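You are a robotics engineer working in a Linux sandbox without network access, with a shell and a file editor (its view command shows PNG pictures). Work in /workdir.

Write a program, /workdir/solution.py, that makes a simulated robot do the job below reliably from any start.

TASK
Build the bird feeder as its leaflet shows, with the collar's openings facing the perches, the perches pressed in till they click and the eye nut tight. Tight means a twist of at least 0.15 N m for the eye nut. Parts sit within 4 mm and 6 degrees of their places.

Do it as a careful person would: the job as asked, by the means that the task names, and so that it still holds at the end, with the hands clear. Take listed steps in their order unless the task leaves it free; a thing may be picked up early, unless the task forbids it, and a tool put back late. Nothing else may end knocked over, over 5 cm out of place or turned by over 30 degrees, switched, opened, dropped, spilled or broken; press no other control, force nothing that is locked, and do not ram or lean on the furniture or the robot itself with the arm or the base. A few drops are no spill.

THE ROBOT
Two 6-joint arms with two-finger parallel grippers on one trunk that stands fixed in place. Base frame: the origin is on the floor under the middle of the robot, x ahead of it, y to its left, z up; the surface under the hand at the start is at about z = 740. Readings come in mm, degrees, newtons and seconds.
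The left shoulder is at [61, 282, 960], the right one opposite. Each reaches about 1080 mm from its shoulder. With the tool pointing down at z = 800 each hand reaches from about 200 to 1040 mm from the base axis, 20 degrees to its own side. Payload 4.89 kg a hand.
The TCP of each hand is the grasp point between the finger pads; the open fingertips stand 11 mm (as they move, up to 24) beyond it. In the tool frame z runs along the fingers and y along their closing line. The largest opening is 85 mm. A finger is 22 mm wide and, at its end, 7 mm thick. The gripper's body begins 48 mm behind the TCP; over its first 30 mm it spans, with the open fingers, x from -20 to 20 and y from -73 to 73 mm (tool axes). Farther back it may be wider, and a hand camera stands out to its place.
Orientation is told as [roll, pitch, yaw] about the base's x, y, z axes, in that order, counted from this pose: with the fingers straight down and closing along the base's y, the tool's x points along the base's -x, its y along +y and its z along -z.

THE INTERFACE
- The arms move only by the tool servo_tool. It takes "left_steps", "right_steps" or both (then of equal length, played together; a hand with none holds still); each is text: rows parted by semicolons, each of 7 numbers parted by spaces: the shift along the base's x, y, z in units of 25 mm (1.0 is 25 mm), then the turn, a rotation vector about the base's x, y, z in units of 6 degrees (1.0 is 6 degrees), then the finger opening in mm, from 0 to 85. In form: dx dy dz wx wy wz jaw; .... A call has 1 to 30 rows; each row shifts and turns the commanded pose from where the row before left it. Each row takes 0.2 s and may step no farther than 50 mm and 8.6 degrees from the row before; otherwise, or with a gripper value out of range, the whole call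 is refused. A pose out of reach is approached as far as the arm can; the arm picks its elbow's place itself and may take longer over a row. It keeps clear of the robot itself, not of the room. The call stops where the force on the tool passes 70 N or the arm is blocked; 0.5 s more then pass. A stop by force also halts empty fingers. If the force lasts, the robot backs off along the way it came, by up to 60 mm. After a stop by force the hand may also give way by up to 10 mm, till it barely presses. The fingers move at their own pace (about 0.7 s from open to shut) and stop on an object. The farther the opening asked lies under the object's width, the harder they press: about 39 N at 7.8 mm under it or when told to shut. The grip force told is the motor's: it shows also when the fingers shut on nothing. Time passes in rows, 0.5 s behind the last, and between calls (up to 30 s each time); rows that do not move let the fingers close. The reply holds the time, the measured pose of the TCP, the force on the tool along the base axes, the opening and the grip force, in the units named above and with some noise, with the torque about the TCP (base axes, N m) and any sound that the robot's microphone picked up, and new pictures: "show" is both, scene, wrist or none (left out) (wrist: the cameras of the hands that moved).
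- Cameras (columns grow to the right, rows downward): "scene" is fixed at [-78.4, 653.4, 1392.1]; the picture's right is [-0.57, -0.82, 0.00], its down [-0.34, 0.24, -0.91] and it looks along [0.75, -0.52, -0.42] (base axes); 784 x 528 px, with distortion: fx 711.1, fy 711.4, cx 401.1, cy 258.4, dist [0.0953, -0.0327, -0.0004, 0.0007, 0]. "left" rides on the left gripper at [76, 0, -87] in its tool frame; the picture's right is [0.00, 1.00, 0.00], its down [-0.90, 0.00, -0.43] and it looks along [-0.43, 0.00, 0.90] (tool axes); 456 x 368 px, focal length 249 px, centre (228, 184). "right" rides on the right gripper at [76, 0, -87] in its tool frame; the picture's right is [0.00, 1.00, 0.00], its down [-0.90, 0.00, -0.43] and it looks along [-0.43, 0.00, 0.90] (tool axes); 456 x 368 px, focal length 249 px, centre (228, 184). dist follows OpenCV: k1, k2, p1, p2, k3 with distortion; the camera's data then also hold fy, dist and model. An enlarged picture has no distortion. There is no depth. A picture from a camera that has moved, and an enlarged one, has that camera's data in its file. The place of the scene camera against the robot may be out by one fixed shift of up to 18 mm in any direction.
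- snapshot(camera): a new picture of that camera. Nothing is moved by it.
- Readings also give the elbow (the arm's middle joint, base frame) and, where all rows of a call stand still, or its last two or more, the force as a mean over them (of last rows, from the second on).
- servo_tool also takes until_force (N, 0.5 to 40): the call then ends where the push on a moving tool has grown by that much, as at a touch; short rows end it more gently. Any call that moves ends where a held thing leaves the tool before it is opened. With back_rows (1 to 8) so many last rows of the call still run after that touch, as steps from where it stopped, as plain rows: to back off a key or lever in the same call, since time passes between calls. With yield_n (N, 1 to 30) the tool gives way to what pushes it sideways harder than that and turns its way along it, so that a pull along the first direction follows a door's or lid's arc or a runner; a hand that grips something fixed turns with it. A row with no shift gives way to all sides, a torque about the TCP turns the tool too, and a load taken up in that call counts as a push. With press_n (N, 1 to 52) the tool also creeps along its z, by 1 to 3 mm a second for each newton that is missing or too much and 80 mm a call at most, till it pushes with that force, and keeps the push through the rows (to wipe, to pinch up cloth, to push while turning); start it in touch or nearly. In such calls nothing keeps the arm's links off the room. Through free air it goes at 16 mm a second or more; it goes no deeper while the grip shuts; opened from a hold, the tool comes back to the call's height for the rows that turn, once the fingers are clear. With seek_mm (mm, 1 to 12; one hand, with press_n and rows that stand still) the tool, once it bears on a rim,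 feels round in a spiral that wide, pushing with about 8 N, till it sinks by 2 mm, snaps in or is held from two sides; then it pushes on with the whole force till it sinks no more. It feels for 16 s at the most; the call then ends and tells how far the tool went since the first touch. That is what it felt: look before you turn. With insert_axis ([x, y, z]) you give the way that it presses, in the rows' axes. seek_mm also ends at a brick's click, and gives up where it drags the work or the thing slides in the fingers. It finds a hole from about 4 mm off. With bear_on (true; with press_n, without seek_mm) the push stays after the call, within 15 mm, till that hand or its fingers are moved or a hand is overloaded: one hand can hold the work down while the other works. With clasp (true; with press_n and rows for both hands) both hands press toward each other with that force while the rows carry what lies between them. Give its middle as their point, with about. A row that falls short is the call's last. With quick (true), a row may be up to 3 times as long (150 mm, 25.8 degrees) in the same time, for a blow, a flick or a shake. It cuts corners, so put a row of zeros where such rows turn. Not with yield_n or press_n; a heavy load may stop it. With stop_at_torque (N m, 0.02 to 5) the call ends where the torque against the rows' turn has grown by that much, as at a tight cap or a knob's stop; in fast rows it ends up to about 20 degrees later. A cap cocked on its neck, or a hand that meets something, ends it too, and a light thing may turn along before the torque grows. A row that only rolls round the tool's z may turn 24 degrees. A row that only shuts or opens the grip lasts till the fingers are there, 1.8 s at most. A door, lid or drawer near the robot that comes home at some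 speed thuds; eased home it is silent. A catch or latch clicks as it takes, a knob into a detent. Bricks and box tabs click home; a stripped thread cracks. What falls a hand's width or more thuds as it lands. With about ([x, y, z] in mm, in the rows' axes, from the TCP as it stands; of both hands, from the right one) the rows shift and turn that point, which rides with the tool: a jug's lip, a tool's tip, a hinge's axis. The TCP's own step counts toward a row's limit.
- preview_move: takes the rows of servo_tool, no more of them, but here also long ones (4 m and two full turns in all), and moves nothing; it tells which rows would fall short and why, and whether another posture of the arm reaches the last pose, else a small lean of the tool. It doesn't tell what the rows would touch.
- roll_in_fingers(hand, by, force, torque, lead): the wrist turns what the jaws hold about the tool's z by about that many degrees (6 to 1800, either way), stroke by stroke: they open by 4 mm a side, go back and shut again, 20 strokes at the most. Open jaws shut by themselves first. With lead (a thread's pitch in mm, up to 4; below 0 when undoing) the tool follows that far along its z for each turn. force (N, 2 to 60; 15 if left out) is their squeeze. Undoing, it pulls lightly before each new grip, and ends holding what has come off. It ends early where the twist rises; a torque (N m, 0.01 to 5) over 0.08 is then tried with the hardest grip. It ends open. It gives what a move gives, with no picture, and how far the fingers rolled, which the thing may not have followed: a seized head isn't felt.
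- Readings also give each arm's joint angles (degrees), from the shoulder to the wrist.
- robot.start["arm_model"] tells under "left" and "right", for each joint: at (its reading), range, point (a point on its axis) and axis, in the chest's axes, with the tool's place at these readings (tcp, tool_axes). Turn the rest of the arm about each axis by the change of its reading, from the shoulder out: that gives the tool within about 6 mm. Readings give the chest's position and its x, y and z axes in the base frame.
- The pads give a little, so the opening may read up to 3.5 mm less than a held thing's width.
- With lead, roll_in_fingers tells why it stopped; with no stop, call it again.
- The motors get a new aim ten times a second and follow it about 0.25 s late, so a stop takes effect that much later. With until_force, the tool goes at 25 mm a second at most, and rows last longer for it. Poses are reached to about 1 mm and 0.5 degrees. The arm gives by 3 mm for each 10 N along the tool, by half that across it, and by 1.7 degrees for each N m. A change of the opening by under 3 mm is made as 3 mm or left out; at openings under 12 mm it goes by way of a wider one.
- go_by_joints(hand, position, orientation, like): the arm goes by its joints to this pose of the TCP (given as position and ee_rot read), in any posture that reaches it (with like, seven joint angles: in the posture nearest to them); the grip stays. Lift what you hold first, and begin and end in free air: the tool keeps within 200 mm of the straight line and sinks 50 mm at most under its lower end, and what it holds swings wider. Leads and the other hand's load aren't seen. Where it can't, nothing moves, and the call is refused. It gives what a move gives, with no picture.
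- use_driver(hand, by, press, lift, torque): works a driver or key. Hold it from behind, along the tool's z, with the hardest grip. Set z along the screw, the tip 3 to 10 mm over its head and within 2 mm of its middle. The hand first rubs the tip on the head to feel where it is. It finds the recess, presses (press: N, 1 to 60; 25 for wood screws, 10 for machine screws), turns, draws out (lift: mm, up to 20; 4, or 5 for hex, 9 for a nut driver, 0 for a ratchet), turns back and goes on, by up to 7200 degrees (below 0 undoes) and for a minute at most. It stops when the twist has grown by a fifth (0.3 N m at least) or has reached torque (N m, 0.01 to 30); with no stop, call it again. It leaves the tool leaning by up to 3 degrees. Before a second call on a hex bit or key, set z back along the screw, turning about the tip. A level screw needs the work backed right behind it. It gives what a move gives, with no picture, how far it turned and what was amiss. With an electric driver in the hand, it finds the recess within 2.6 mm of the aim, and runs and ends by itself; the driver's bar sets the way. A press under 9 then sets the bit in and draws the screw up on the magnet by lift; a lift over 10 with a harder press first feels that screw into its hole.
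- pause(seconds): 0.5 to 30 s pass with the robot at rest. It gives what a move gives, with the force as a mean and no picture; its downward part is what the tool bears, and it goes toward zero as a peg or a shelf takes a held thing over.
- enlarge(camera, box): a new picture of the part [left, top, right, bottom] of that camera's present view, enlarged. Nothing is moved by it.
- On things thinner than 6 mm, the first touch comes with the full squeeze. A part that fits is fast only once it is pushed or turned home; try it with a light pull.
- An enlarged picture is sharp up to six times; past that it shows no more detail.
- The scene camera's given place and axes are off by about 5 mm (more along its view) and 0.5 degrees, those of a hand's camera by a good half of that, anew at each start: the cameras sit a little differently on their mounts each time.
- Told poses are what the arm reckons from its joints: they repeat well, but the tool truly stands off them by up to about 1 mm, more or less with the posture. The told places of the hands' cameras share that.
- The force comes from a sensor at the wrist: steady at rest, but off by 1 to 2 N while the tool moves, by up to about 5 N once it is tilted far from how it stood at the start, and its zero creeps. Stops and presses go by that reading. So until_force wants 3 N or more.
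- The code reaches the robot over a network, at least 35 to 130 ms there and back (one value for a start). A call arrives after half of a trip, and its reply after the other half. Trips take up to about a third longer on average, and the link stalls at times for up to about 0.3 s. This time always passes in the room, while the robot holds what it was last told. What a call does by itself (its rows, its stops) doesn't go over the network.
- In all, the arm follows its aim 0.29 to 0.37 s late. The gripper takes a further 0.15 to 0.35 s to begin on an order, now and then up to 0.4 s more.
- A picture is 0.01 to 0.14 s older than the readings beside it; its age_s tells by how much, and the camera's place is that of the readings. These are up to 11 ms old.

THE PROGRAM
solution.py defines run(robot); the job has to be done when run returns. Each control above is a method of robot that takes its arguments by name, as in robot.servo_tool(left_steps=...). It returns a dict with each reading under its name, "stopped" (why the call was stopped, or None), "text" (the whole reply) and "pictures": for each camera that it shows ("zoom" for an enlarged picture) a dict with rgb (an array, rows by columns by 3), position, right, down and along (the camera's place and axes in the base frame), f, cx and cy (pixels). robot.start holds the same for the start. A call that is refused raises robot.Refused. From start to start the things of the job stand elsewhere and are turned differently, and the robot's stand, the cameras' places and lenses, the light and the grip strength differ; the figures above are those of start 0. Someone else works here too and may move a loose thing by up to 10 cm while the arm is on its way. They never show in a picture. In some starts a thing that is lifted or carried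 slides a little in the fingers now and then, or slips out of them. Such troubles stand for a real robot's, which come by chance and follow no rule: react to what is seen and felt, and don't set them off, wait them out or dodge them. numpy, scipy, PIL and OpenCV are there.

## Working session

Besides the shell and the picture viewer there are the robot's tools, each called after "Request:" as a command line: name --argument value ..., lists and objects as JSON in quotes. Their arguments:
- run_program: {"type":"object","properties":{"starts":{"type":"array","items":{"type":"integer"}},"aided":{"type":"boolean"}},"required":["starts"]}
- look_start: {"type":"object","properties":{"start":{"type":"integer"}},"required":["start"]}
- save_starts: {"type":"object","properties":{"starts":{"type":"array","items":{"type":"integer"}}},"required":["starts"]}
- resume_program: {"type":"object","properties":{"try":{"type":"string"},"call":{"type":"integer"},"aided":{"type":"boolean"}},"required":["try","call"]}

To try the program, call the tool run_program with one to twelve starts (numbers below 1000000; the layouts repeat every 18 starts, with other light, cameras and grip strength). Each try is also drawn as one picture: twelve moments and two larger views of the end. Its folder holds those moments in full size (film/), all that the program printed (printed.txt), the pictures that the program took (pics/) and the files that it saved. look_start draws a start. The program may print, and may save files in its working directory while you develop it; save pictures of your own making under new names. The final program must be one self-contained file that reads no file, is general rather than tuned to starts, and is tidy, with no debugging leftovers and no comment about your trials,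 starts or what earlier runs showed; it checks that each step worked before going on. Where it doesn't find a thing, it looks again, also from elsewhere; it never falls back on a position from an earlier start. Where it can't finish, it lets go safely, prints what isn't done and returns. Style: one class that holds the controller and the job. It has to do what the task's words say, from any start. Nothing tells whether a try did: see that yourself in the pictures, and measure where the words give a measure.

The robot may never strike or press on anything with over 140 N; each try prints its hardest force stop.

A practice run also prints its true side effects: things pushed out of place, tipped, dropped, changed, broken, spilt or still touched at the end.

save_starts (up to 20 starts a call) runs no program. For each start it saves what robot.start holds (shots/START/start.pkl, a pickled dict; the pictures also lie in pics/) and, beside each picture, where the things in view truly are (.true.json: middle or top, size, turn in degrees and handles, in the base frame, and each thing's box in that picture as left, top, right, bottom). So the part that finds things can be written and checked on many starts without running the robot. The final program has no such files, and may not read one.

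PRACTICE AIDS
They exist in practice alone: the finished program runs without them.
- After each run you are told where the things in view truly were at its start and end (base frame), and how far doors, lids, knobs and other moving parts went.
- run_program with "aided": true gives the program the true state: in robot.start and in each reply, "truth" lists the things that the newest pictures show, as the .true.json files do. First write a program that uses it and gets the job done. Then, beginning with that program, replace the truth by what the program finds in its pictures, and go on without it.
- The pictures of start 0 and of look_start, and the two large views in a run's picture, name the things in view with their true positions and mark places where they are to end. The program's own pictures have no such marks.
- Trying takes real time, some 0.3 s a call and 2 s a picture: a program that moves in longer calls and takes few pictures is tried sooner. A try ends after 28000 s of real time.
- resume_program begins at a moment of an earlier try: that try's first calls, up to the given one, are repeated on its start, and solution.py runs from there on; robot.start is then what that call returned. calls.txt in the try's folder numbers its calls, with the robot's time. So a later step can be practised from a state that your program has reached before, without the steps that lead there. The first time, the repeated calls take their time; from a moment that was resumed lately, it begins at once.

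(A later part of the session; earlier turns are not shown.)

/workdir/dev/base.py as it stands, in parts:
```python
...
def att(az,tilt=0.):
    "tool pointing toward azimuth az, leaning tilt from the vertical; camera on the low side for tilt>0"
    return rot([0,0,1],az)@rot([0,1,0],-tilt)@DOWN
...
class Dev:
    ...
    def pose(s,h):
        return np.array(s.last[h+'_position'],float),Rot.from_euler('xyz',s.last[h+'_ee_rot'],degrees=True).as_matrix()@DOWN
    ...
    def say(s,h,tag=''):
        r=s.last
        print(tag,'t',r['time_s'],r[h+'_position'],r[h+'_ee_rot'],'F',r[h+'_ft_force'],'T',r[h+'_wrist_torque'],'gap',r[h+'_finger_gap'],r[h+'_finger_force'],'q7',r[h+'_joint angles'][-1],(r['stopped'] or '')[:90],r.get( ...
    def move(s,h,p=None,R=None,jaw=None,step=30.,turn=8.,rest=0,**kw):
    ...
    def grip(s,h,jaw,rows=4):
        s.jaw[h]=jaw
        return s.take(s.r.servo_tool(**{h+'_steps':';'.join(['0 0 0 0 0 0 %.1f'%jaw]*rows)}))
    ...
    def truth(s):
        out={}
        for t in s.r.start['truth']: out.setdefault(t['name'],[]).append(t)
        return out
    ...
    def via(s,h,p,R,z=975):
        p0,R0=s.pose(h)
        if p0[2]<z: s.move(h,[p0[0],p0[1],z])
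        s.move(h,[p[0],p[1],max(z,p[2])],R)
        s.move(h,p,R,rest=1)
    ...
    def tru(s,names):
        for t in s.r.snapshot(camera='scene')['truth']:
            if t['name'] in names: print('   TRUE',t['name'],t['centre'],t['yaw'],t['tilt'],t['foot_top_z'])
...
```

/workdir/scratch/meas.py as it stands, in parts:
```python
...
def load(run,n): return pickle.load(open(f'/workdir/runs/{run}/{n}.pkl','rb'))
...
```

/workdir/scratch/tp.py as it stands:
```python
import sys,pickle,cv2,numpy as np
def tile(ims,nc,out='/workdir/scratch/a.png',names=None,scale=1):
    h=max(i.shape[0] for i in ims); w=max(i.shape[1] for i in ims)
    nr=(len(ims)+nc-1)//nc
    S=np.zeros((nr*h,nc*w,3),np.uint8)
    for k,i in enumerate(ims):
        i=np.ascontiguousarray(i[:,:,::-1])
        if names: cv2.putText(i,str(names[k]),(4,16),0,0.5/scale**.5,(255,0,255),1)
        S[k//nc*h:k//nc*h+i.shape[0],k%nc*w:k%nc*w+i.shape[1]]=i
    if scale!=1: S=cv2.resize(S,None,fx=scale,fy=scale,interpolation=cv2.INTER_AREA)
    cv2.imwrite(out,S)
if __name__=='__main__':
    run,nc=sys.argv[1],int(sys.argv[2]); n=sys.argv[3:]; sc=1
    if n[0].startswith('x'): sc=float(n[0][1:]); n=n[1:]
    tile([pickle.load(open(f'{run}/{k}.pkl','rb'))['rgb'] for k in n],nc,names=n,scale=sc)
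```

```bash
cd /workdir
python3 - <<'E'
import pickle,glob,numpy as np
np.set_printoptions(precision=2,suppress=True)
for f in sorted(glob.glob('runs/006_start1/*.pkl')):
    if f.endswith('S.pkl'): continue
    z=pickle.load(open(f,'rb')); p,R=z['hands']['right']
    if 'pre' in f or 'full' in f: print(f[16:-4],R.T@(z['position']-p),R.T@z['along']*57.3,R.T@z['right']*57.3)
for s in range(5):
    d=pickle.load(open(f'shots/{s}/start.pkl','rb'))
    print([d['pictures'][h]['position']-d[h+'_position'] for h in('left','right')])
E
cat > dev/e8.py <<'E'
def run(robot):
    d=Dev(robot); T=d.truth(); h='right'
    d.move('left',[450,450,1050])
    c=np.array(T['feeder dish'][0]['centre']); G=np.array([c[0],c[1],820.])
    R=att(40,38); p=G-R[:,2]*14
    d.jaw[h]=40; d.via(h,p,R); d.grip(h,0,5); d.say(h,'grip'); d.move(h,p+[0,0,6],step=3); d.say(h,'lift')
    R2=att(-15,38); d.move(h,G+[-90,-10,6]-R2[:,2]*14,R2,step=10); d.say(h,'carried'); d.tru(['feeder dish'])
    d.move(h,d.pose(h)[0]-[0,0,9],step=2,until_force=4); d.say(h,'down'); d.grip(h,40,4); d.move(h,d.pose(h)[0]+[0,0,150]); d.tru(['feeder dish'])
E
cat dev/base.py dev/e8.py > solution.py
```

```text
collar_hoverfull [ 76.1   -0.62 -85.84] [-24.72   0.01  51.69] [-0.03 57.3  -0.03]
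collar_pre [ 77.01  -0.9  -86.57] [-24.69   0.1   51.71] [ 0.08 57.3  -0.07]
cone_hoverfull [ 76.32  -0.99 -85.89] [-24.69   0.1   51.71] [-0.01 57.3  -0.11]
cone_pre [ 76.39  -0.75 -86.2 ] [-24.66   0.05  51.73] [-0.01 57.3  -0.06]
perch_hoverfull [ 76.54  -0.69 -86.14] [-24.67   0.08  51.72] [ 0.03 57.3  -0.07]
perch_pre [ 77.33   0.25 -86.42] [-24.72  -0.03  51.7 ] [ 0.05 57.3   0.06]
roof_hoverfull [ 76.25  -0.58 -86.1 ] [-24.67   0.04  51.72] [ 0.05 57.3  -0.03]
roof_pre [ 76.08  -0.65 -86.16] [-24.68   0.07  51.71] [ 0.04 57.3  -0.06]
top_hoverfull [ 76.24  -0.73 -86.25] [-24.71  -0.01  51.69] [-0.  57.3  0. ]
top_pre [ 76.16  -0.72 -86.16] [-24.67   0.04  51.72] [ 0.02 57.3  -0.03]
tube_hoverfull [ 76.61  -0.79 -85.87] [-24.72   0.08  51.7 ] [ 0.03 57.3  -0.07]
tube_pre [ 76.11  -0.68 -86.25] [-24.7    0.05  51.7 ] [ 0.02 57.29 -0.05]
[array([-77.1,   0.2,  85.6]), array([-76.6,  -1.2,  86.1])]
[array([-76.8,  -0.4,  85.8]), array([-76. ,  -0.6,  85.9])]
[array([-77. ,  -0.3,  85.7]), array([-75.5,  -0.6,  85.9])]
[array([-76.6,   1.1,  85.6]), array([-77.3,  -0.3,  85.9])]
[array([-75.8,  -0.9,  85.8]), array([-75.2,   0.9,  86. ])]
```

Request:
run_program --starts '[5]' --aided true

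```text
start 5: the program ran to its end; ended at 19 s after 11 calls; force stops 0; side effects: none; picture: runs/013_start5/film.png
truly, at the start (base frame, mm): feeder dish middle [855.0, -90.0, 829.0], turned -90.0 degrees; seed cone middle [697.0, 37.0, 754.0], turned -18.0 degrees; port collar middle [884.0, 96.0, 760.0], turned 22.0 degrees; seed tube middle [989.0, -202.0, 790.0], turned -135.0 degrees; tube top middle [979.0, 88.0, 747.0], turned -77.0 degrees; rain roof middle [887.0, -343.0, 758.0], turned 43.0 degrees; perch middle [857.0, 195.0, 764.0], turned 8.0 degrees; perch middle [926.0, 204.0, 764.0], turned 8.0 degrees; eye nut middle [769.0, -251.0, 749.0], turned 15.0 degrees
truly, at the end (base frame, mm): feeder dish middle [765.0, -101.0, 829.0], turned -145.0 degrees; seed cone middle [697.0, 37.0, 754.0], turned -18.0 degrees; port collar middle [884.0, 96.0, 760.0], turned 22.0 degrees; seed tube middle [989.0, -202.0, 790.0], turned -135.0 degrees; tube top middle [979.0, 88.0, 747.0], turned -77.0 degrees; rain roof middle [887.0, -343.0, 758.0], turned 43.0 degrees; perch middle [857.0, 195.0, 764.0], turned 8.0 degrees; perch middle [926.0, 204.0, 764.0], turned 8.0 degrees; eye nut middle [769.0, -251.0, 749.0], turned 15.0 degrees; perch block middle [891.0, 199.0, 748.0], turned -82.0 degrees
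grip t 8.7 [848.2, -95.4, 831.0] [0.2, -37.9, 39.9] F [0.1, -0.9, -0.6] T [0.15, -0.08, 0.13] gap 6.1 28.9 q7 -26.2  
lift t 10.1 [848.4, -95.2, 836.6] [0.3, -37.9, 39.8] F [1.2, -1.1, -4.6] T [0.22, 0.03, 0.14] gap 6.1 28.9 q7 -26.2  
carried t 12.8 [757.1, -98.1, 837.7] [0.1, -38.3, -15.0] F [1.8, -1.3, -2.0] T [0.22, 0.27, 0.09] gap 6.1 28.8 q7 30.0  
   TRUE feeder dish [765.0, -100.0, 835.0] -145.0 0 [746.0, 925.0]
down t 14.7 [756.9, -98.6, 831.0] [0.0, -38.3, -14.9] F [0.7, -0.6, -0.3] T [0.16, 0.19, 0.1] gap 6.1 29.1 q7 29.9 stopped in row 5 (right hand): the force on the tool changed by as much as was asked; the  
   TRUE feeder dish [765.0, -101.0, 829.0] -145.0 0 [740.0, 918.0]
```

```bash
cd /workdir && ls && cat dev/base.py && cat dev/pp.py && ls runs
```

```text
dev
pics
runs
scratch
shots
solution.py
start0
import numpy as np, cv2, pickle
from scipy.spatial.transform import Rotation as Rot
DOWN=np.diag([-1.,1.,-1.])
def rot(axis,deg): return Rot.from_rotvec(np.radians(deg)*np.asarray(axis,float)/np.linalg.norm(axis)).as_matrix()
def att(az,tilt=0.):
    "tool pointing toward azimuth az, leaning tilt from the vertical; camera on the low side for tilt>0"
    return rot([0,0,1],az)@rot([0,1,0],-tilt)@DOWN
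def project(pic,P):
    d=np.asarray(P,float)-pic['position']; z=d@pic['along']
    return np.stack([pic['cx']+pic['f']*(d@pic['right'])/z,pic['cy']+pic['f']*(d@pic['down'])/z],-1)
class Dev:
    def __init__(s,robot):
        s.r=robot; s.last=robot.start; s.jaw={h:min(85.,robot.start[h+'_finger_gap']) for h in('left','right')}; s.n=0
    def pose(s,h):
        return np.array(s.last[h+'_position'],float),Rot.from_euler('xyz',s.last[h+'_ee_rot'],degrees=True).as_matrix()@DOWN
    def take(s,r,quiet=False):
        s.last=r
        return r
    def say(s,h,tag=''):
        r=s.last
        print(tag,'t',r['time_s'],r[h+'_position'],r[h+'_ee_rot'],'F',r[h+'_ft_force'],'T',r[h+'_wrist_torque'],'gap',r[h+'_finger_gap'],r[h+'_finger_force'],'q7',r[h+'_joint angles'][-1],(r['stopped'] or '')[:90],r.get('heard',''))
    def move(s,h,p=None,R=None,jaw=None,step=30.,turn=8.,rest=0,**kw):
        p0,R0=s.pose(h)
        p=p0 if p is None else np.asarray(p,float); R=R0 if R is None else R
        if jaw is not None: s.jaw[h]=jaw
        w=Rot.from_matrix(R@R0.T).as_rotvec(degrees=True); d=p-p0
        if np.linalg.norm(w)<0.7: w=w*0
        n=max(1,int(np.ceil(max(np.linalg.norm(d)/step,np.linalg.norm(w)/turn))))
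        rows=[np.r_[d/n/25,w/n/6,s.jaw[h]]]*n+[np.r_[np.zeros(6),s.jaw[h]]]*rest
        for i in range(0,len(rows),30):
            s.take(s.r.servo_tool(**{h+'_steps':';'.join(' '.join('%.4f'%v for v in r) for r in rows[i:i+30])},**kw))
            if s.last['stopped']: break
        return s.last
    def grip(s,h,jaw,rows=4):
        s.jaw[h]=jaw
        return s.take(s.r.servo_tool(**{h+'_steps':';'.join(['0 0 0 0 0 0 %.1f'%jaw]*rows)}))
    def zoom(s,cam,P,rad,tag=None,h=None):
        if cam=='scene':
            if not hasattr(s,'sc'): s.sc=s.r.snapshot(camera='scene')['pictures']['scene']
            pic=s.sc
        else:
            p,R=s.pose(cam)
            pic=dict(position=p+R@[76,0,-87],right=R@[0,1,0],down=R@[-.9024,0,-.431],along=R@[-.431,0,.9024],f=249.4,cx=228,cy=184)
        u=project(pic,P); r=rad*pic['f']/((np.asarray(P)-pic['position'])@pic['along'])
        W,H=(784,528) if cam=='scene' else (456,368)
        box=[max(0,u[0]-r),max(0,u[1]-r),min(W,u[0]+r),min(H,u[1]+r)]
        z=s.r.enlarge(camera=cam,box=[int(round(b)) for b in box])['pictures']['zoom']
        if tag: s.keep(tag,z)
        return z
    def snap(s,cam,tag=None):
        r=s.r.snapshot(camera=cam); z=r['pictures'][cam]
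        if tag: s.keep(tag,z)
        return z
    def keep(s,tag,z):
        z=dict(z); z['hands']={h:s.pose(h) for h in('left','right')}; z['gaps']={h:s.last[h+'_finger_gap'] for h in('left','right')}
        pickle.dump(z,open(tag+'.pkl','wb'))
    def truth(s):
        out={}
        for t in s.r.start['truth']: out.setdefault(t['name'],[]).append(t)
        return out
    def view(s,h,P,az,tilt,dist,rad,tag,off=(0,0)):
        R=att(az,tilt); ray=R@np.array([-.431,0,.9024])+R@np.array([.9024,0,.431])*0.25
        ray/=np.linalg.norm(ray)
        p=np.asarray(P,float)-ray*dist-R@[76,0,-87]
        s.via(h,p,R)
        s.say(h,tag)
        return s.zoom(h,P,rad,tag)
    def via(s,h,p,R,z=975):
        p0,R0=s.pose(h)
        if p0[2]<z: s.move(h,[p0[0],p0[1],z])
        s.move(h,[p[0],p[1],max(z,p[2])],R)
        s.move(h,p,R,rest=1)
    def exact(s,h,p,R,**kw):
        s.move(h,p,R,rest=1,**kw)
        for i in range(3):
            p1,R1=s.pose(h); e=np.linalg.norm(p1-p); a=np.degrees(Rot.from_matrix(R1@R.T).magnitude())
            if e<0.8: break
            s.move(h,p,R,rest=1)
    def sound(s):
        t=[l for l in s.last['text'].split('\n') if not l.startswith(('left_','right_','chest','time_s','right joints','left joints'))]
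        if 0: print('   TEXT',t, [k for k in s.last if not k.startswith(('left','right','chest'))])
    def tru(s,names):
        for t in s.r.snapshot(camera='scene')['truth']:
            if t['name'] in names: print('   TRUE',t['name'],t['centre'],t['yaw'],t['tilt'],t['foot_top_z'])
def tip(g): return -33+np.sqrt(57**2-(g/2-5)**2)
def pick(d,h,n,G,R,w,depth,op,jaw=0):
    p=np.array(G)-R[:,2]*(tip(w)-depth)
    d.jaw[h]=op
    d.via(h,p-R[:,2]*45,R); d.exact(h,p,R,step=10); d.zoom(h,G,45,n+'_pre')
    d.grip(h,jaw,6); d.say(h,n+' gripped'); d.zoom(h,G,45,n+'_grip')
    d.move(h,p+[0,0,40],R,step=10); d.say(h,n+' lifted')
    return R.T@(np.array(G)-p)
def put(d,h,n,g,G,R,top,op,press=6):
    p=np.array(G)-R@g
    d.via(h,p+[0,0,top],R,z=990); d.exact(h,p+[0,0,top],R); d.say(h,n+' hover')
    d.snap(h,n+'_hoverfull'); d.zoom(h,np.array(G)+[0,0,top-15],45,n+'_hover'); d.zoom('scene',np.array(G)+[0,0,top-15],60,n+'_hoverS')
    z=top
    while z>-3:
        z=max(-3,z-(15 if z>top-30 or z<30 else 50))
        d.move(h,p+[0,0,z],R,step=4,until_force=press); d.say(h,n+' z %.0f left %.1f'%(z,d.pose(h)[0][2]-p[2])); d.sound()
        if d.last['stopped']: break
    d.zoom('scene',np.array(G),80,n+'_downS')
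    if op: 
        d.grip(h,op,5); d.move(h,d.pose(h)[0]-R[:,2]*70,R,step=15); d.say(h,n+' away'); d.snap(h,n+'_after'); d.sound()
002_start1
003_start1
004_start1
005_start1
006_start1
007_start1
008_start1
009_start1
010_start1
011_start1
012_start1
013_start5
```

```bash
cd /workdir && cat scratch/meas.py && cat scratch/tp.py && ls scratch dev
```

```text
import sys; sys.path.insert(0,'/workdir/dev'); sys.path.insert(0,'/workdir/scratch')
from base import *
from tp import tile
from scipy.optimize import least_squares
def load(run,n): return pickle.load(open(f'/workdir/runs/{run}/{n}.pkl','rb'))
def corr(z,c,h='right'):
    p,R=z['hands'][h]; Q=R@Rot.from_rotvec(c[3:6],degrees=True).as_matrix()@R.T
    o=dict(z); o['position']=z['position']+R@c[:3]
    for k in('right','down','along'): o[k]=Q@z[k]
    if len(c)>6: o['cx']=z['cx']+c[6]; o['cy']=z['cy']+c[6]
    return o
def circ(x,y,z,r,n=72):
    a=np.linspace(0,2*np.pi,n,endpoint=False)
    return np.c_[x+r*np.cos(a),y+r*np.sin(a),z+0*a]
def edges(im,U,N,w):
    t=np.arange(-w-1,w+1.01,0.5)
    X=(U[:,None,:]+t[None,:,None]*N[:,None,:]).astype(np.float32)-0.5
    P=cv2.remap(im,X[...,0],X[...,1],cv2.INTER_LINEAR,borderMode=cv2.BORDER_REPLICATE)
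    G=np.linalg.norm(P[:,2:]-P[:,:-2],axis=2); t=t[1:-1]
    k=np.argmax((G*np.exp(-.5*(t/w)**2))[:,1:-1],1)+1; i=np.arange(len(U))
    a,b,c=G[i,k-1],G[i,k],G[i,k+1]
    off=t[k]+0.5*np.clip(0.5*(a-c)/np.minimum(a-2*b+c,-1e-6),-1,1)
    ok=(b>6)&(U[:,0]>3)&(U[:,1]>3)&(U[:,0]<im.shape[1]-3)&(U[:,1]<im.shape[0]-3)
    return U+off[:,None]*N,ok
def draw(z,curves,s=2):
    im=cv2.resize(z['rgb'],None,fx=s,fy=s,interpolation=cv2.INTER_CUBIC)
    for C in curves:
        for u in project(z,C): cv2.circle(im,tuple(np.round((u*s-.5)*8).astype(int)),8,(255,0,255),-1,cv2.LINE_AA,3)
    return im
def fit(pics,curves,P,free,ws=(6,4,3,2,2),prior={}):
    "curves(P,name)->list of closed curves"
    P=dict(P)
    cam=lambda P:np.array([P.get('c%d'%i,0.) for i in range(6)])
    for w in ws:
        obs=[]
        for n,z in pics.items():
            im=cv2.GaussianBlur(z['rgb'].astype(np.float32),(0,0),0.7); zc=corr(z,cam(P)); Us=[];Ns=[]
            for C in curves(P,n):
                U=project(zc,C); T=np.roll(U,-1,0)-np.roll(U,1,0); T/=np.linalg.norm(T,axis=1)[:,None]
                Us.append(U); Ns.append(T[:,::-1]*[1,-1])
            U=np.vstack(Us);N=np.vstack(Ns); E,ok=edges(im,U,N,w); obs.append((n,z,E,N,ok))
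        def res(x):
            Q=dict(P); Q.update(zip(free,x))
            return np.concatenate([((project(corr(z,cam(Q)),np.vstack(curves(Q,n)))-E)*N).sum(1)[ok] for n,z,E,N,ok in obs]+[np.array([(Q[k]-m)/s for k,(m,s) in prior.items()])])
        r=least_squares(res,[P[k] for k in free],loss='cauchy',f_scale=w/4,max_nfev=8); P.update(zip(free,r.x))
    print('med',np.median(abs(r.fun)),{k:round(float(P[k]),2) for k in free})
    return P,[draw(corr(z,cam(P)),curves(P,n)) for n,z in pics.items()]
def lathe(prof,n=48):
    return [np.vstack([circ(0,0,z0,r0,n),circ(0,0,z1,r1,n)]) for (r0,z0),(r1,z1) in prof]
def outline(z,clouds,step=5):
    "samples (piece,i,j,t), normals"
    Us=[project(z,c) for c in clouds]; H=[cv2.convexHull(u.astype(np.float32),returnPoints=False)[:,0] for u in Us]
    out=[];base=np.cumsum([0]+[len(c) for c in clouds])
    for k,(u,h) in enumerate(zip(Us,H)):
        a,b=h,np.roll(h,-1); L=np.linalg.norm(u[b]-u[a],axis=1); S=np.r_[0,np.cumsum(L)]
        s=np.arange(step/2,S[-1],step); e=np.searchsorted(S,s)-1; t=(s-S[e])/L[e]
        p=u[a[e]]*(1-t[:,None])+u[b[e]]*t[:,None]; d=(u[b[e]]-u[a[e]])/L[e,None]; n=d[:,::-1]*[1,-1]
        n*=np.sign(((p-u[h].mean(0))*n).sum(1))[:,None]
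        keep=np.ones(len(p),bool)
        for m,(v,g) in enumerate(zip(Us,H)):
            if m!=k:
                poly=v[g].astype(np.float32); keep&=np.array([cv2.pointPolygonTest(poly,tuple(map(float,q)),False)<0 for q in p+n*1.0])
        out.append(np.c_[base[k]+a[e],base[k]+b[e],t,n][keep])
    o=np.vstack(out); return o[:,0].astype(int),o[:,1].astype(int),o[:,2:3],o[:,3:]
def sfit(pics,model,P,free,cam,ws=(8,6,4,3,2,2),prior={}):
    "model(P,name)->(clouds,rings)"
    P=dict(P)
    for w in ws:
        obs=[]
        for n,z in pics.items():
            im=cv2.GaussianBlur(z['rgb'].astype(np.float32),(0,0),0.7); zc=corr(z,cam) if cam is not None else z
            cl,rg=model(P,n); i,j,t,N=outline(zc,cl); A=np.vstack(cl); X=[A[i]*(1-t)+A[j]*t]; Ns=[N]
            for C in rg:
                U=project(zc,C); T=np.roll(U,-1,0)-np.roll(U,1,0); T/=np.linalg.norm(T,axis=1)[:,None]; X.append(C); Ns.append(T[:,::-1]*[1,-1])
            X=np.vstack(X);N=np.vstack(Ns); E,ok=edges(im,project(zc,X),N,w); obs.append((n,zc,E,N,ok,i,j,t,X))
        def res(x):
            Q=dict(P); Q.update(zip(free,x)); r=[]
            for n,zc,E,N,ok,i,j,t,_ in obs:
                cl,rg=model(Q,n); A=np.vstack(cl); X=np.vstack([A[i]*(1-t)+A[j]*t]+rg)
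                r.append(((project(zc,X)-E)*N).sum(1)[ok])
            return np.concatenate(r+[np.array([(Q[k]-m)/s for k,(m,s) in prior.items()])])
        r=least_squares(res,[P[k] for k in free],loss='cauchy',f_scale=w/4,max_nfev=8); P.update(zip(free,r.x))
    print('med %.2f'%np.median(abs(r.fun)),{k:round(float(P[k]),2) for k in free})
    return P,[draw(o[1],[o[-1]],1.3) for o in obs]
import sys,pickle,cv2,numpy as np
def tile(ims,nc,out='/workdir/scratch/a.png',names=None,scale=1):
    h=max(i.shape[0] for i in ims); w=max(i.shape[1] for i in ims)
    nr=(len(ims)+nc-1)//nc
    S=np.zeros((nr*h,nc*w,3),np.uint8)
    for k,i in enumerate(ims):
        i=np.ascontiguousarray(i[:,:,::-1])
        if names: cv2.putText(i,str(names[k]),(4,16),0,0.5/scale**.5,(255,0,255),1)
        S[k//nc*h:k//nc*h+i.shape[0],k%nc*w:k%nc*w+i.shape[1]]=i
    if scale!=1: S=cv2.resize(S,None,fx=scale,fy=scale,interpolation=cv2.INTER_AREA)
    cv2.imwrite(out,S)
if __name__=='__main__':
    run,nc=sys.argv[1],int(sys.argv[2]); n=sys.argv[3:]; sc=1
    if n[0].startswith('x'): sc=float(n[0][1:]); n=n[1:]
    tile([pickle.load(open(f'{run}/{k}.pkl','rb'))['rgb'] for k in n],nc,names=n,scale=sc)
dev:
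base.py
e1.py
e2.py
e3.py
e4.py
e5.py
e6.py
e7.py
e8.py
pp.py

scratch:
P.pkl
a.png
b.png
grid.py
m1.py
m2.py
m3.py
meas.py
sheet.py
sheet0.png
sheet1.png
sheet2.png
tile.py
tp.py
```

View /workdir/start0/pics/000_scene.png

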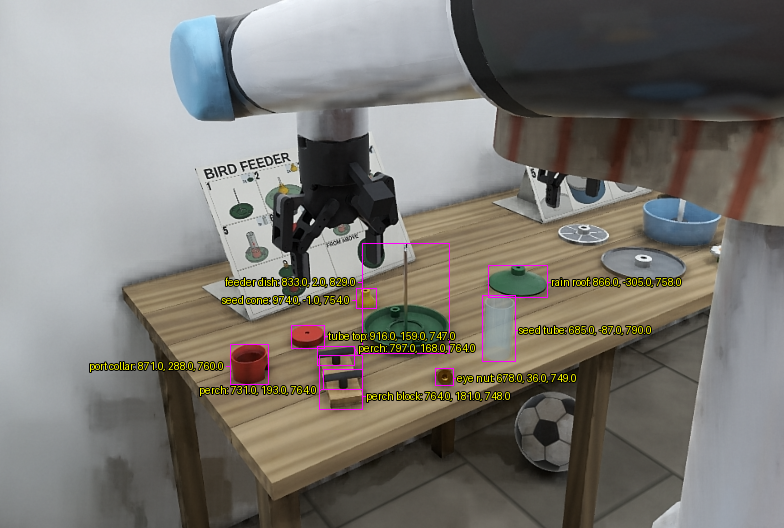

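```bash
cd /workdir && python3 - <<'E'
import json,glob,pickle,numpy as np
for s in range(18):
    T={}
    for f in glob.glob(f'shots/{s}/pics/*.true.json'):
        d=json.load(open(f))
        L=d if isinstance(d,list) else d.get('things',d)
        for t in L:
            T[(t['name'],round(t['centre'][0]/20),round(t['centre'][1]/20))]=t
    print(s,' '.join('%s(%d,%d|%d)'%(k[0].split()[-1],t['centre'][0],t['centre'][1],t['yaw']) for k,t in sorted(T.items())))
st=pickle.load(open('shots/0/start.pkl','rb'))
print(st.keys()); print(json.dumps(st['arm_model']['right'],default=lambda o:o.tolist())); print({k:v for k,v in st['pictures']['scene'].items() if k!='rgb'})
print(t)
E
cat dev/e6.py dev/e7.py | head -120
```

```text
0 nut(678,36|61) dish(833,2|-15) perch(731,193|-21) perch(797,168|-21) block(764,181|-111) collar(871,288|53) roof(866,-305|115) cone(974,-1|25) tube(685,-87|111) top(916,159|-160)
1 nut(664,27|-18) dish(836,-224|-104) perch(872,-28|14) perch(940,-10|14) block(906,-19|-76) collar(730,-67|135) roof(796,-480|153) cone(688,-207|86) tube(978,-291|-159) top(752,92|-49)
2 nut(714,-221|8) dish(856,-78|-50) perch(760,221|-37) perch(816,180|-37) block(788,200|-127) collar(688,24|-164) roof(834,-386|74) cone(798,95|32) tube(1022,-116|-91) top(995,106|-87)
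3 nut(667,-203|-87) dish(881,-103|121) top(775,-635|0) perch(799,154|-6) perch(868,147|-6) block(833,150|-96) collar(697,136|61) roof(764,-335|-61) cone(825,60|33) tube(723,-45|155) top(968,101|4)
4 nut(768,-283|-37) dish(882,-114|22) perch(795,48|5) perch(865,54|5) block(830,51|-85) collar(697,26|-103) roof(780,-494|12) cone(778,136|-111) tube(949,-299|164) top(692,161|22)
5 nut(769,-251|15) dish(855,-90|-90) perch(857,195|8) perch(926,204|8) collar(884,96|22) roof(887,-343|43) cone(697,37|-18) tube(989,-202|-135) top(979,88|-77)
6 nut(737,66|108) dish(890,-116|-102) perch(727,151|16) perch(794,171|16) block(760,161|-74) collar(721,-48|-110) roof(740,-367|-101) cone(753,-166|139) tube(874,-269|-96) top(650,52|-56)
7 nut(928,-349|-14) dish(916,-180|163) perch(793,22|33) perch(852,59|33) block(822,41|-57) collar(1006,104|155) roof(785,-375|60) cone(692,-47|120) tube(754,-145|5) top(698,101|-105)
8 nut(994,-71|-68) dish(832,-51|-77) perch(769,203|34) perch(827,242|34) block(798,222|-56) collar(876,-207|-17) roof(774,-330|-100) cone(908,111|141) tube(968,-255|66) top(678,-117|-46)
9 nut(801,79|-15) dish(907,-77|-89) top(775,-585|0) perch(712,168|3) perch(782,172|3) block(747,170|-87) collar(891,78|-42) roof(749,-275|-9) cone(787,319|-29) tube(928,-249|24) top(729,-52|-69)
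10 nut(659,0|-36) dish(825,-85|2) top(775,-635|0) perch(745,172|15) perch(813,190|15) block(779,181|-75) collar(730,-223|-97) roof(780,-372|90) cone(818,37|92) tube(968,-251|-159) top(942,56|-176)
11 nut(720,31|-93) dish(880,-108|-4) perch(848,73|15) perch(915,91|15) collar(733,-80|-33) roof(805,-385|-122) cone(771,254|-105) tube(1040,-272|-109) top(698,157|171)
12 nut(723,-54|-81) dish(855,-190|-90) perch(798,94|-30) perch(859,59|-30) block(829,77|-120) collar(995,17|65) roof(875,-407|73) cone(685,-371|-125) tube(709,-195|164) top(873,-33|-118)
13 nut(676,37|-69) dish(892,-108|-105) perch(716,153|-22) perch(781,127|-22) block(748,140|-112) collar(709,-121|-65) roof(922,-397|117) cone(859,234|-155) tube(747,-211|91) top(881,94|145)
14 nut(658,-245|-92) dish(910,66|152) perch(691,279|-36) perch(748,238|-36) block(720,258|-126) collar(893,-115|111) roof(877,-305|89) cone(709,-24|44) tube(930,-199|-2) top(719,116|-41)
15 nut(828,-62|-163) dish(833,-203|-166) perch(750,51|5) perch(819,57|5) block(785,54|-85) collar(842,195|-173) roof(903,-390|-3) cone(983,-170|-137) tube(737,-390|-68) top(959,-38|-17)
16 nut(872,85|-173) dish(865,-91|158) perch(825,184|-18) perch(892,163|-18) block(859,173|-108) collar(689,-5|83) roof(867,-389|-86) cone(994,63|-169) tube(897,-247|-77) top(712,90|-106)
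17 nut(692,18|102) dish(811,-187|-102) perch(780,55|0) perch(850,55|0) block(815,55|-90) collar(869,160|-76) roof(817,-422|-64) cone(986,35|84) tube(994,-119|19) top(879,-39|124)
dict_keys(['stopped', 'text', 'time_s', 'left_position', 'left_ee_rot', 'left_ft_force', 'left_wrist_torque', 'left_finger_gap', 'left_finger_force', 'left_joint angles', 'left_elbow', 'right_position', 'right_ee_rot', 'right_ft_force', 'right_wrist_torque', 'right_finger_gap', 'right_finger_force', 'right_joint angles', 'right_elbow', 'chest position', 'chest axes', 'pictures', 'arm_model'])
{"at": [5.37, 21.24, 0.0, 85.13, 106.38, 90.01, 5.32], "range": [[-170.0, 170.0], [-95.0, 112.0], [0.0, 0.0], [2.0, 164.0], [-66.0, 273.0], [-170.0, 170.0], [-175.0, 175.0]], "point": [[60.0, -420.0, 0.0], [47.1, -282.6, 0.0], [47.1, -282.6, 0.0], [212.7, -398.6, 396.1], [587.1, -363.4, 285.6], [575.2, -236.9, 285.6], [674.8, -227.6, 185.6]], "axis": [[0.0, 0.0, 1.0], [-0.0936, 0.9956, 0.0], [0.0, 0.0, 0.0], [-0.0936, 0.9956, 0.0], [0.0936, -0.9956, 0.0], [-0.9956, -0.0936, 0.0], [0.0, -0.0002, -1.0]], "slides": [false, false, false, false, false, false, false], "tcp": [674.8, -227.6, 43.5], "tool_axes": [[-1.0, -0.0009, 0.0], [-0.0009, 1.0, -0.0002], [0.0, -0.0002, -1.0]]}
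{'position': array([ -78.4,  653.4, 1392.1]), 'right': array([-0.5678, -0.8232,  0.    ]), 'down': array([-0.3422,  0.236 , -0.9095]), 'along': array([ 0.7487, -0.5164, -0.4157]), 'f': 711.1, 'cx': 401.1, 'cy': 258.4, 'fy': 711.4, 'dist': array([ 0.0953, -0.0327, -0.0004,  0.0007,  0.    ]), 'model': 'radial', 'age_s': 0.018}
{'name': 'perch block', 'centre': [815.0, 55.0, 748.0], 'size': [50.0, 130.0, 16.0], 'yaw': -90.0, 'tilt': 0, 'foot_top_z': [740.0, 756.0], 'box': [48, 199, 97, 268]}
def run(robot):
    d=Dev(robot); h='right'; X,Y=837.2,-225.2
    Rn=rot([0,0,1],-21)@rot([1,0,0],108.3); a=Rn[:,2]; c=np.array([664,25.6,748.6]); G=c-a*15
    R=att(69,44)
    g=pick(d,h,'nut',G,R,25,5,50)
    R2=att(0,-52)
    p=np.array([720,-420,749.5])-R2@g
    d.via(h,p+[0,0,30],R2,z=1000); d.say(h,'over')
    if d.last['right_finger_gap']<20: return
    d.move(h,p-[0,0,5],R2,step=3,until_force=4); d.say(h,'down')
    d.grip(h,55,5); d.move(h,d.pose(h)[0]-R2[:,2]*60,R2,step=15)
    t=[t for t in robot.snapshot(camera='scene')['truth'] if t['name']=='eye nut'][0]; print(t)
    R=att(t['yaw']+180,0)
    g=pick(d,h,'nut2',[t['centre'][0]+.8,t['centre'][1]-1.1,767],R,5,8,35)
    d.tru(['eye nut'])
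    R=att(95,0); p=np.array([X,Y,918+27])-R@g
    d.via(h,p+[0,0,8],R,z=1000); d.exact(h,p+[0,0,5],R); d.say(h,'hover'); d.zoom(h,[X,Y,925],35,'nut_hover'); d.zoom('scene',[X,Y,925],40,'nut_hoverS')
    if d.last['right_finger_gap']<2: return
    d.move(h,p-[0,0,8],R,step=2,until_force=4); d.say(h,'touch %.1f'%(d.pose(h)[0][2]-p[2])); d.tru(['eye nut']); d.zoom('scene',[X,Y,925],40,'nut_touchS')
    def rows(dz,w,n,rest=2,**kw):
        s=';'.join(['0 0 %.4f 0 0 %.4f %g'%(dz/25/n,w/6/n,d.jaw[h])]*n+['0 0 0 0 0 0 %g'%d.jaw[h]]*rest)
        d.take(robot.servo_tool(right_steps=s,**kw))
    rows(-1,0,1); d.say(h,'press')
    for k in range(24):
        for j in range(2):
            rows(-.25,-90,8,stop_at_torque=0.25); d.say(h,'turn%d dz %.1f'%(k,d.pose(h)[0][2]-p[2]))
            if d.last['stopped']: break
        d.tru(['eye nut','feeder dish'] if k%4==0 or d.last['stopped'] else [])
        if d.last['stopped']: break
        d.grip(h,42,4); rows(0,180,8); d.grip(h,0,5)
    d.zoom('scene',[X,Y,925],40,'nut_endS')
def run(robot):
    d=Dev(robot); h='right'; d.jaw[h]=0
    def rows(dz,w,n,rest=2,**kw):
        s=';'.join(['0 0 %.4f 0 0 %.4f %g'%(dz/25/n,w/6/n,d.jaw[h])]*n+['0 0 0 0 0 0 %g'%d.jaw[h]]*rest)
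        d.take(robot.servo_tool(right_steps=s,**kw))
    d.say(h,'start'); d.tru(['eye nut','feeder dish'])
    def back():
        d.grip(h,42,4); d.say(h,'open'); p,R=d.pose(h); d.move(h,[837.2,-225.1,p[2]],rot([0,0,1],180)@R if 0 else None); rows(0,180,8); d.grip(h,0,5); d.say(h,'regrip')
    if d.last['right_joint angles'][-1]>0: back()
    for k in range(8):
        rows(0,0,1,rest=3,press_n=8); d.say(h,'pressed')
        rows(0,-180,24,rest=0,press_n=8,stop_at_torque=0.15); d.say(h,'turn%d'%k)
        d.tru(['eye nut','feeder dish'])
        if d.last['stopped']: break
        back()
    for k in range(16):
        rows(0,-5,4,rest=2,press_n=16); d.say(h,'more')
        if k%4==3: d.tru(['eye nut','feeder dish'])
    d.grip(h,42,4); d.move(h,d.pose(h)[0]+[0,0,50])
```

```bash
cd /workdir && ls runs/005_start1 runs/006_start1 runs/009_start1 | tr '\n' ' ' && python3 scratch/tp.py runs/005_start1 4 x0.85 dishfull0 dishfull1 dishfull2 dishfull3 dish0 dish1 dish2 dish3 dishfull4 dishfull5 dish4 dish5
```

```text
runs/005_start1: calls.txt collar0.pkl collar1.pkl collar2.pkl cone0.pkl cone1.pkl cone2.pkl dish0.pkl dish1.pkl dish2.pkl dish3.pkl dish4.pkl dish5.pkl dishfull0.pkl dishfull1.pkl dishfull2.pkl dishfull3.pkl dishfull4.pkl dishfull5.pkl film film.png nut0.pkl nut1.pkl nut2.pkl perch0.pkl perch1.pkl perch2.pkl pics printed.txt roof0.pkl roof1.pkl solution.py top0.pkl top1.pkl tube0.pkl tube1.pkl  runs/006_start1: calls.txt collar_after.pkl collar_downS.pkl collar_grip.pkl collar_hover.pkl collar_hoverS.pkl collar_hoverfull.pkl collar_pre.pkl cone_after.pkl cone_downS.pkl cone_grip.pkl cone_hover.pkl cone_hoverS.pkl cone_hoverfull.pkl cone_pre.pkl film film.png perch_downS.pkl perch_grip.pkl perch_hover.pkl perch_hoverS.pkl perch_hoverfull.pkl perch_pre.pkl pics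 pressS.pkl printed.txt roof_after.pkl roof_downS.pkl roof_grip.pkl roof_hover.pkl roof_hoverS.pkl roof_hoverfull.pkl roof_pre.pkl solution.py top_after.pkl top_downS.pkl top_grip.pkl top_hover.pkl top_hoverS.pkl top_hoverfull.pkl top_pre.pkl tube_after.pkl tube_downS.pkl tube_grip.pkl tube_hover.pkl tube_hoverS.pkl tube_hoverfull.pkl tube_pre.pkl  runs/009_start1: calls.txt film film.png flip.pkl flipS.pkl flipS2.pkl nut_grip.pkl nut_pre.pkl pics printed.txt roof_after.pkl roof_downS.pkl roof_grip.pkl roof_hover.pkl roof_hoverS.pkl roof_hoverfull.pkl roof_pre.pkl solution.py stand0.pkl stand1.pkl 
```

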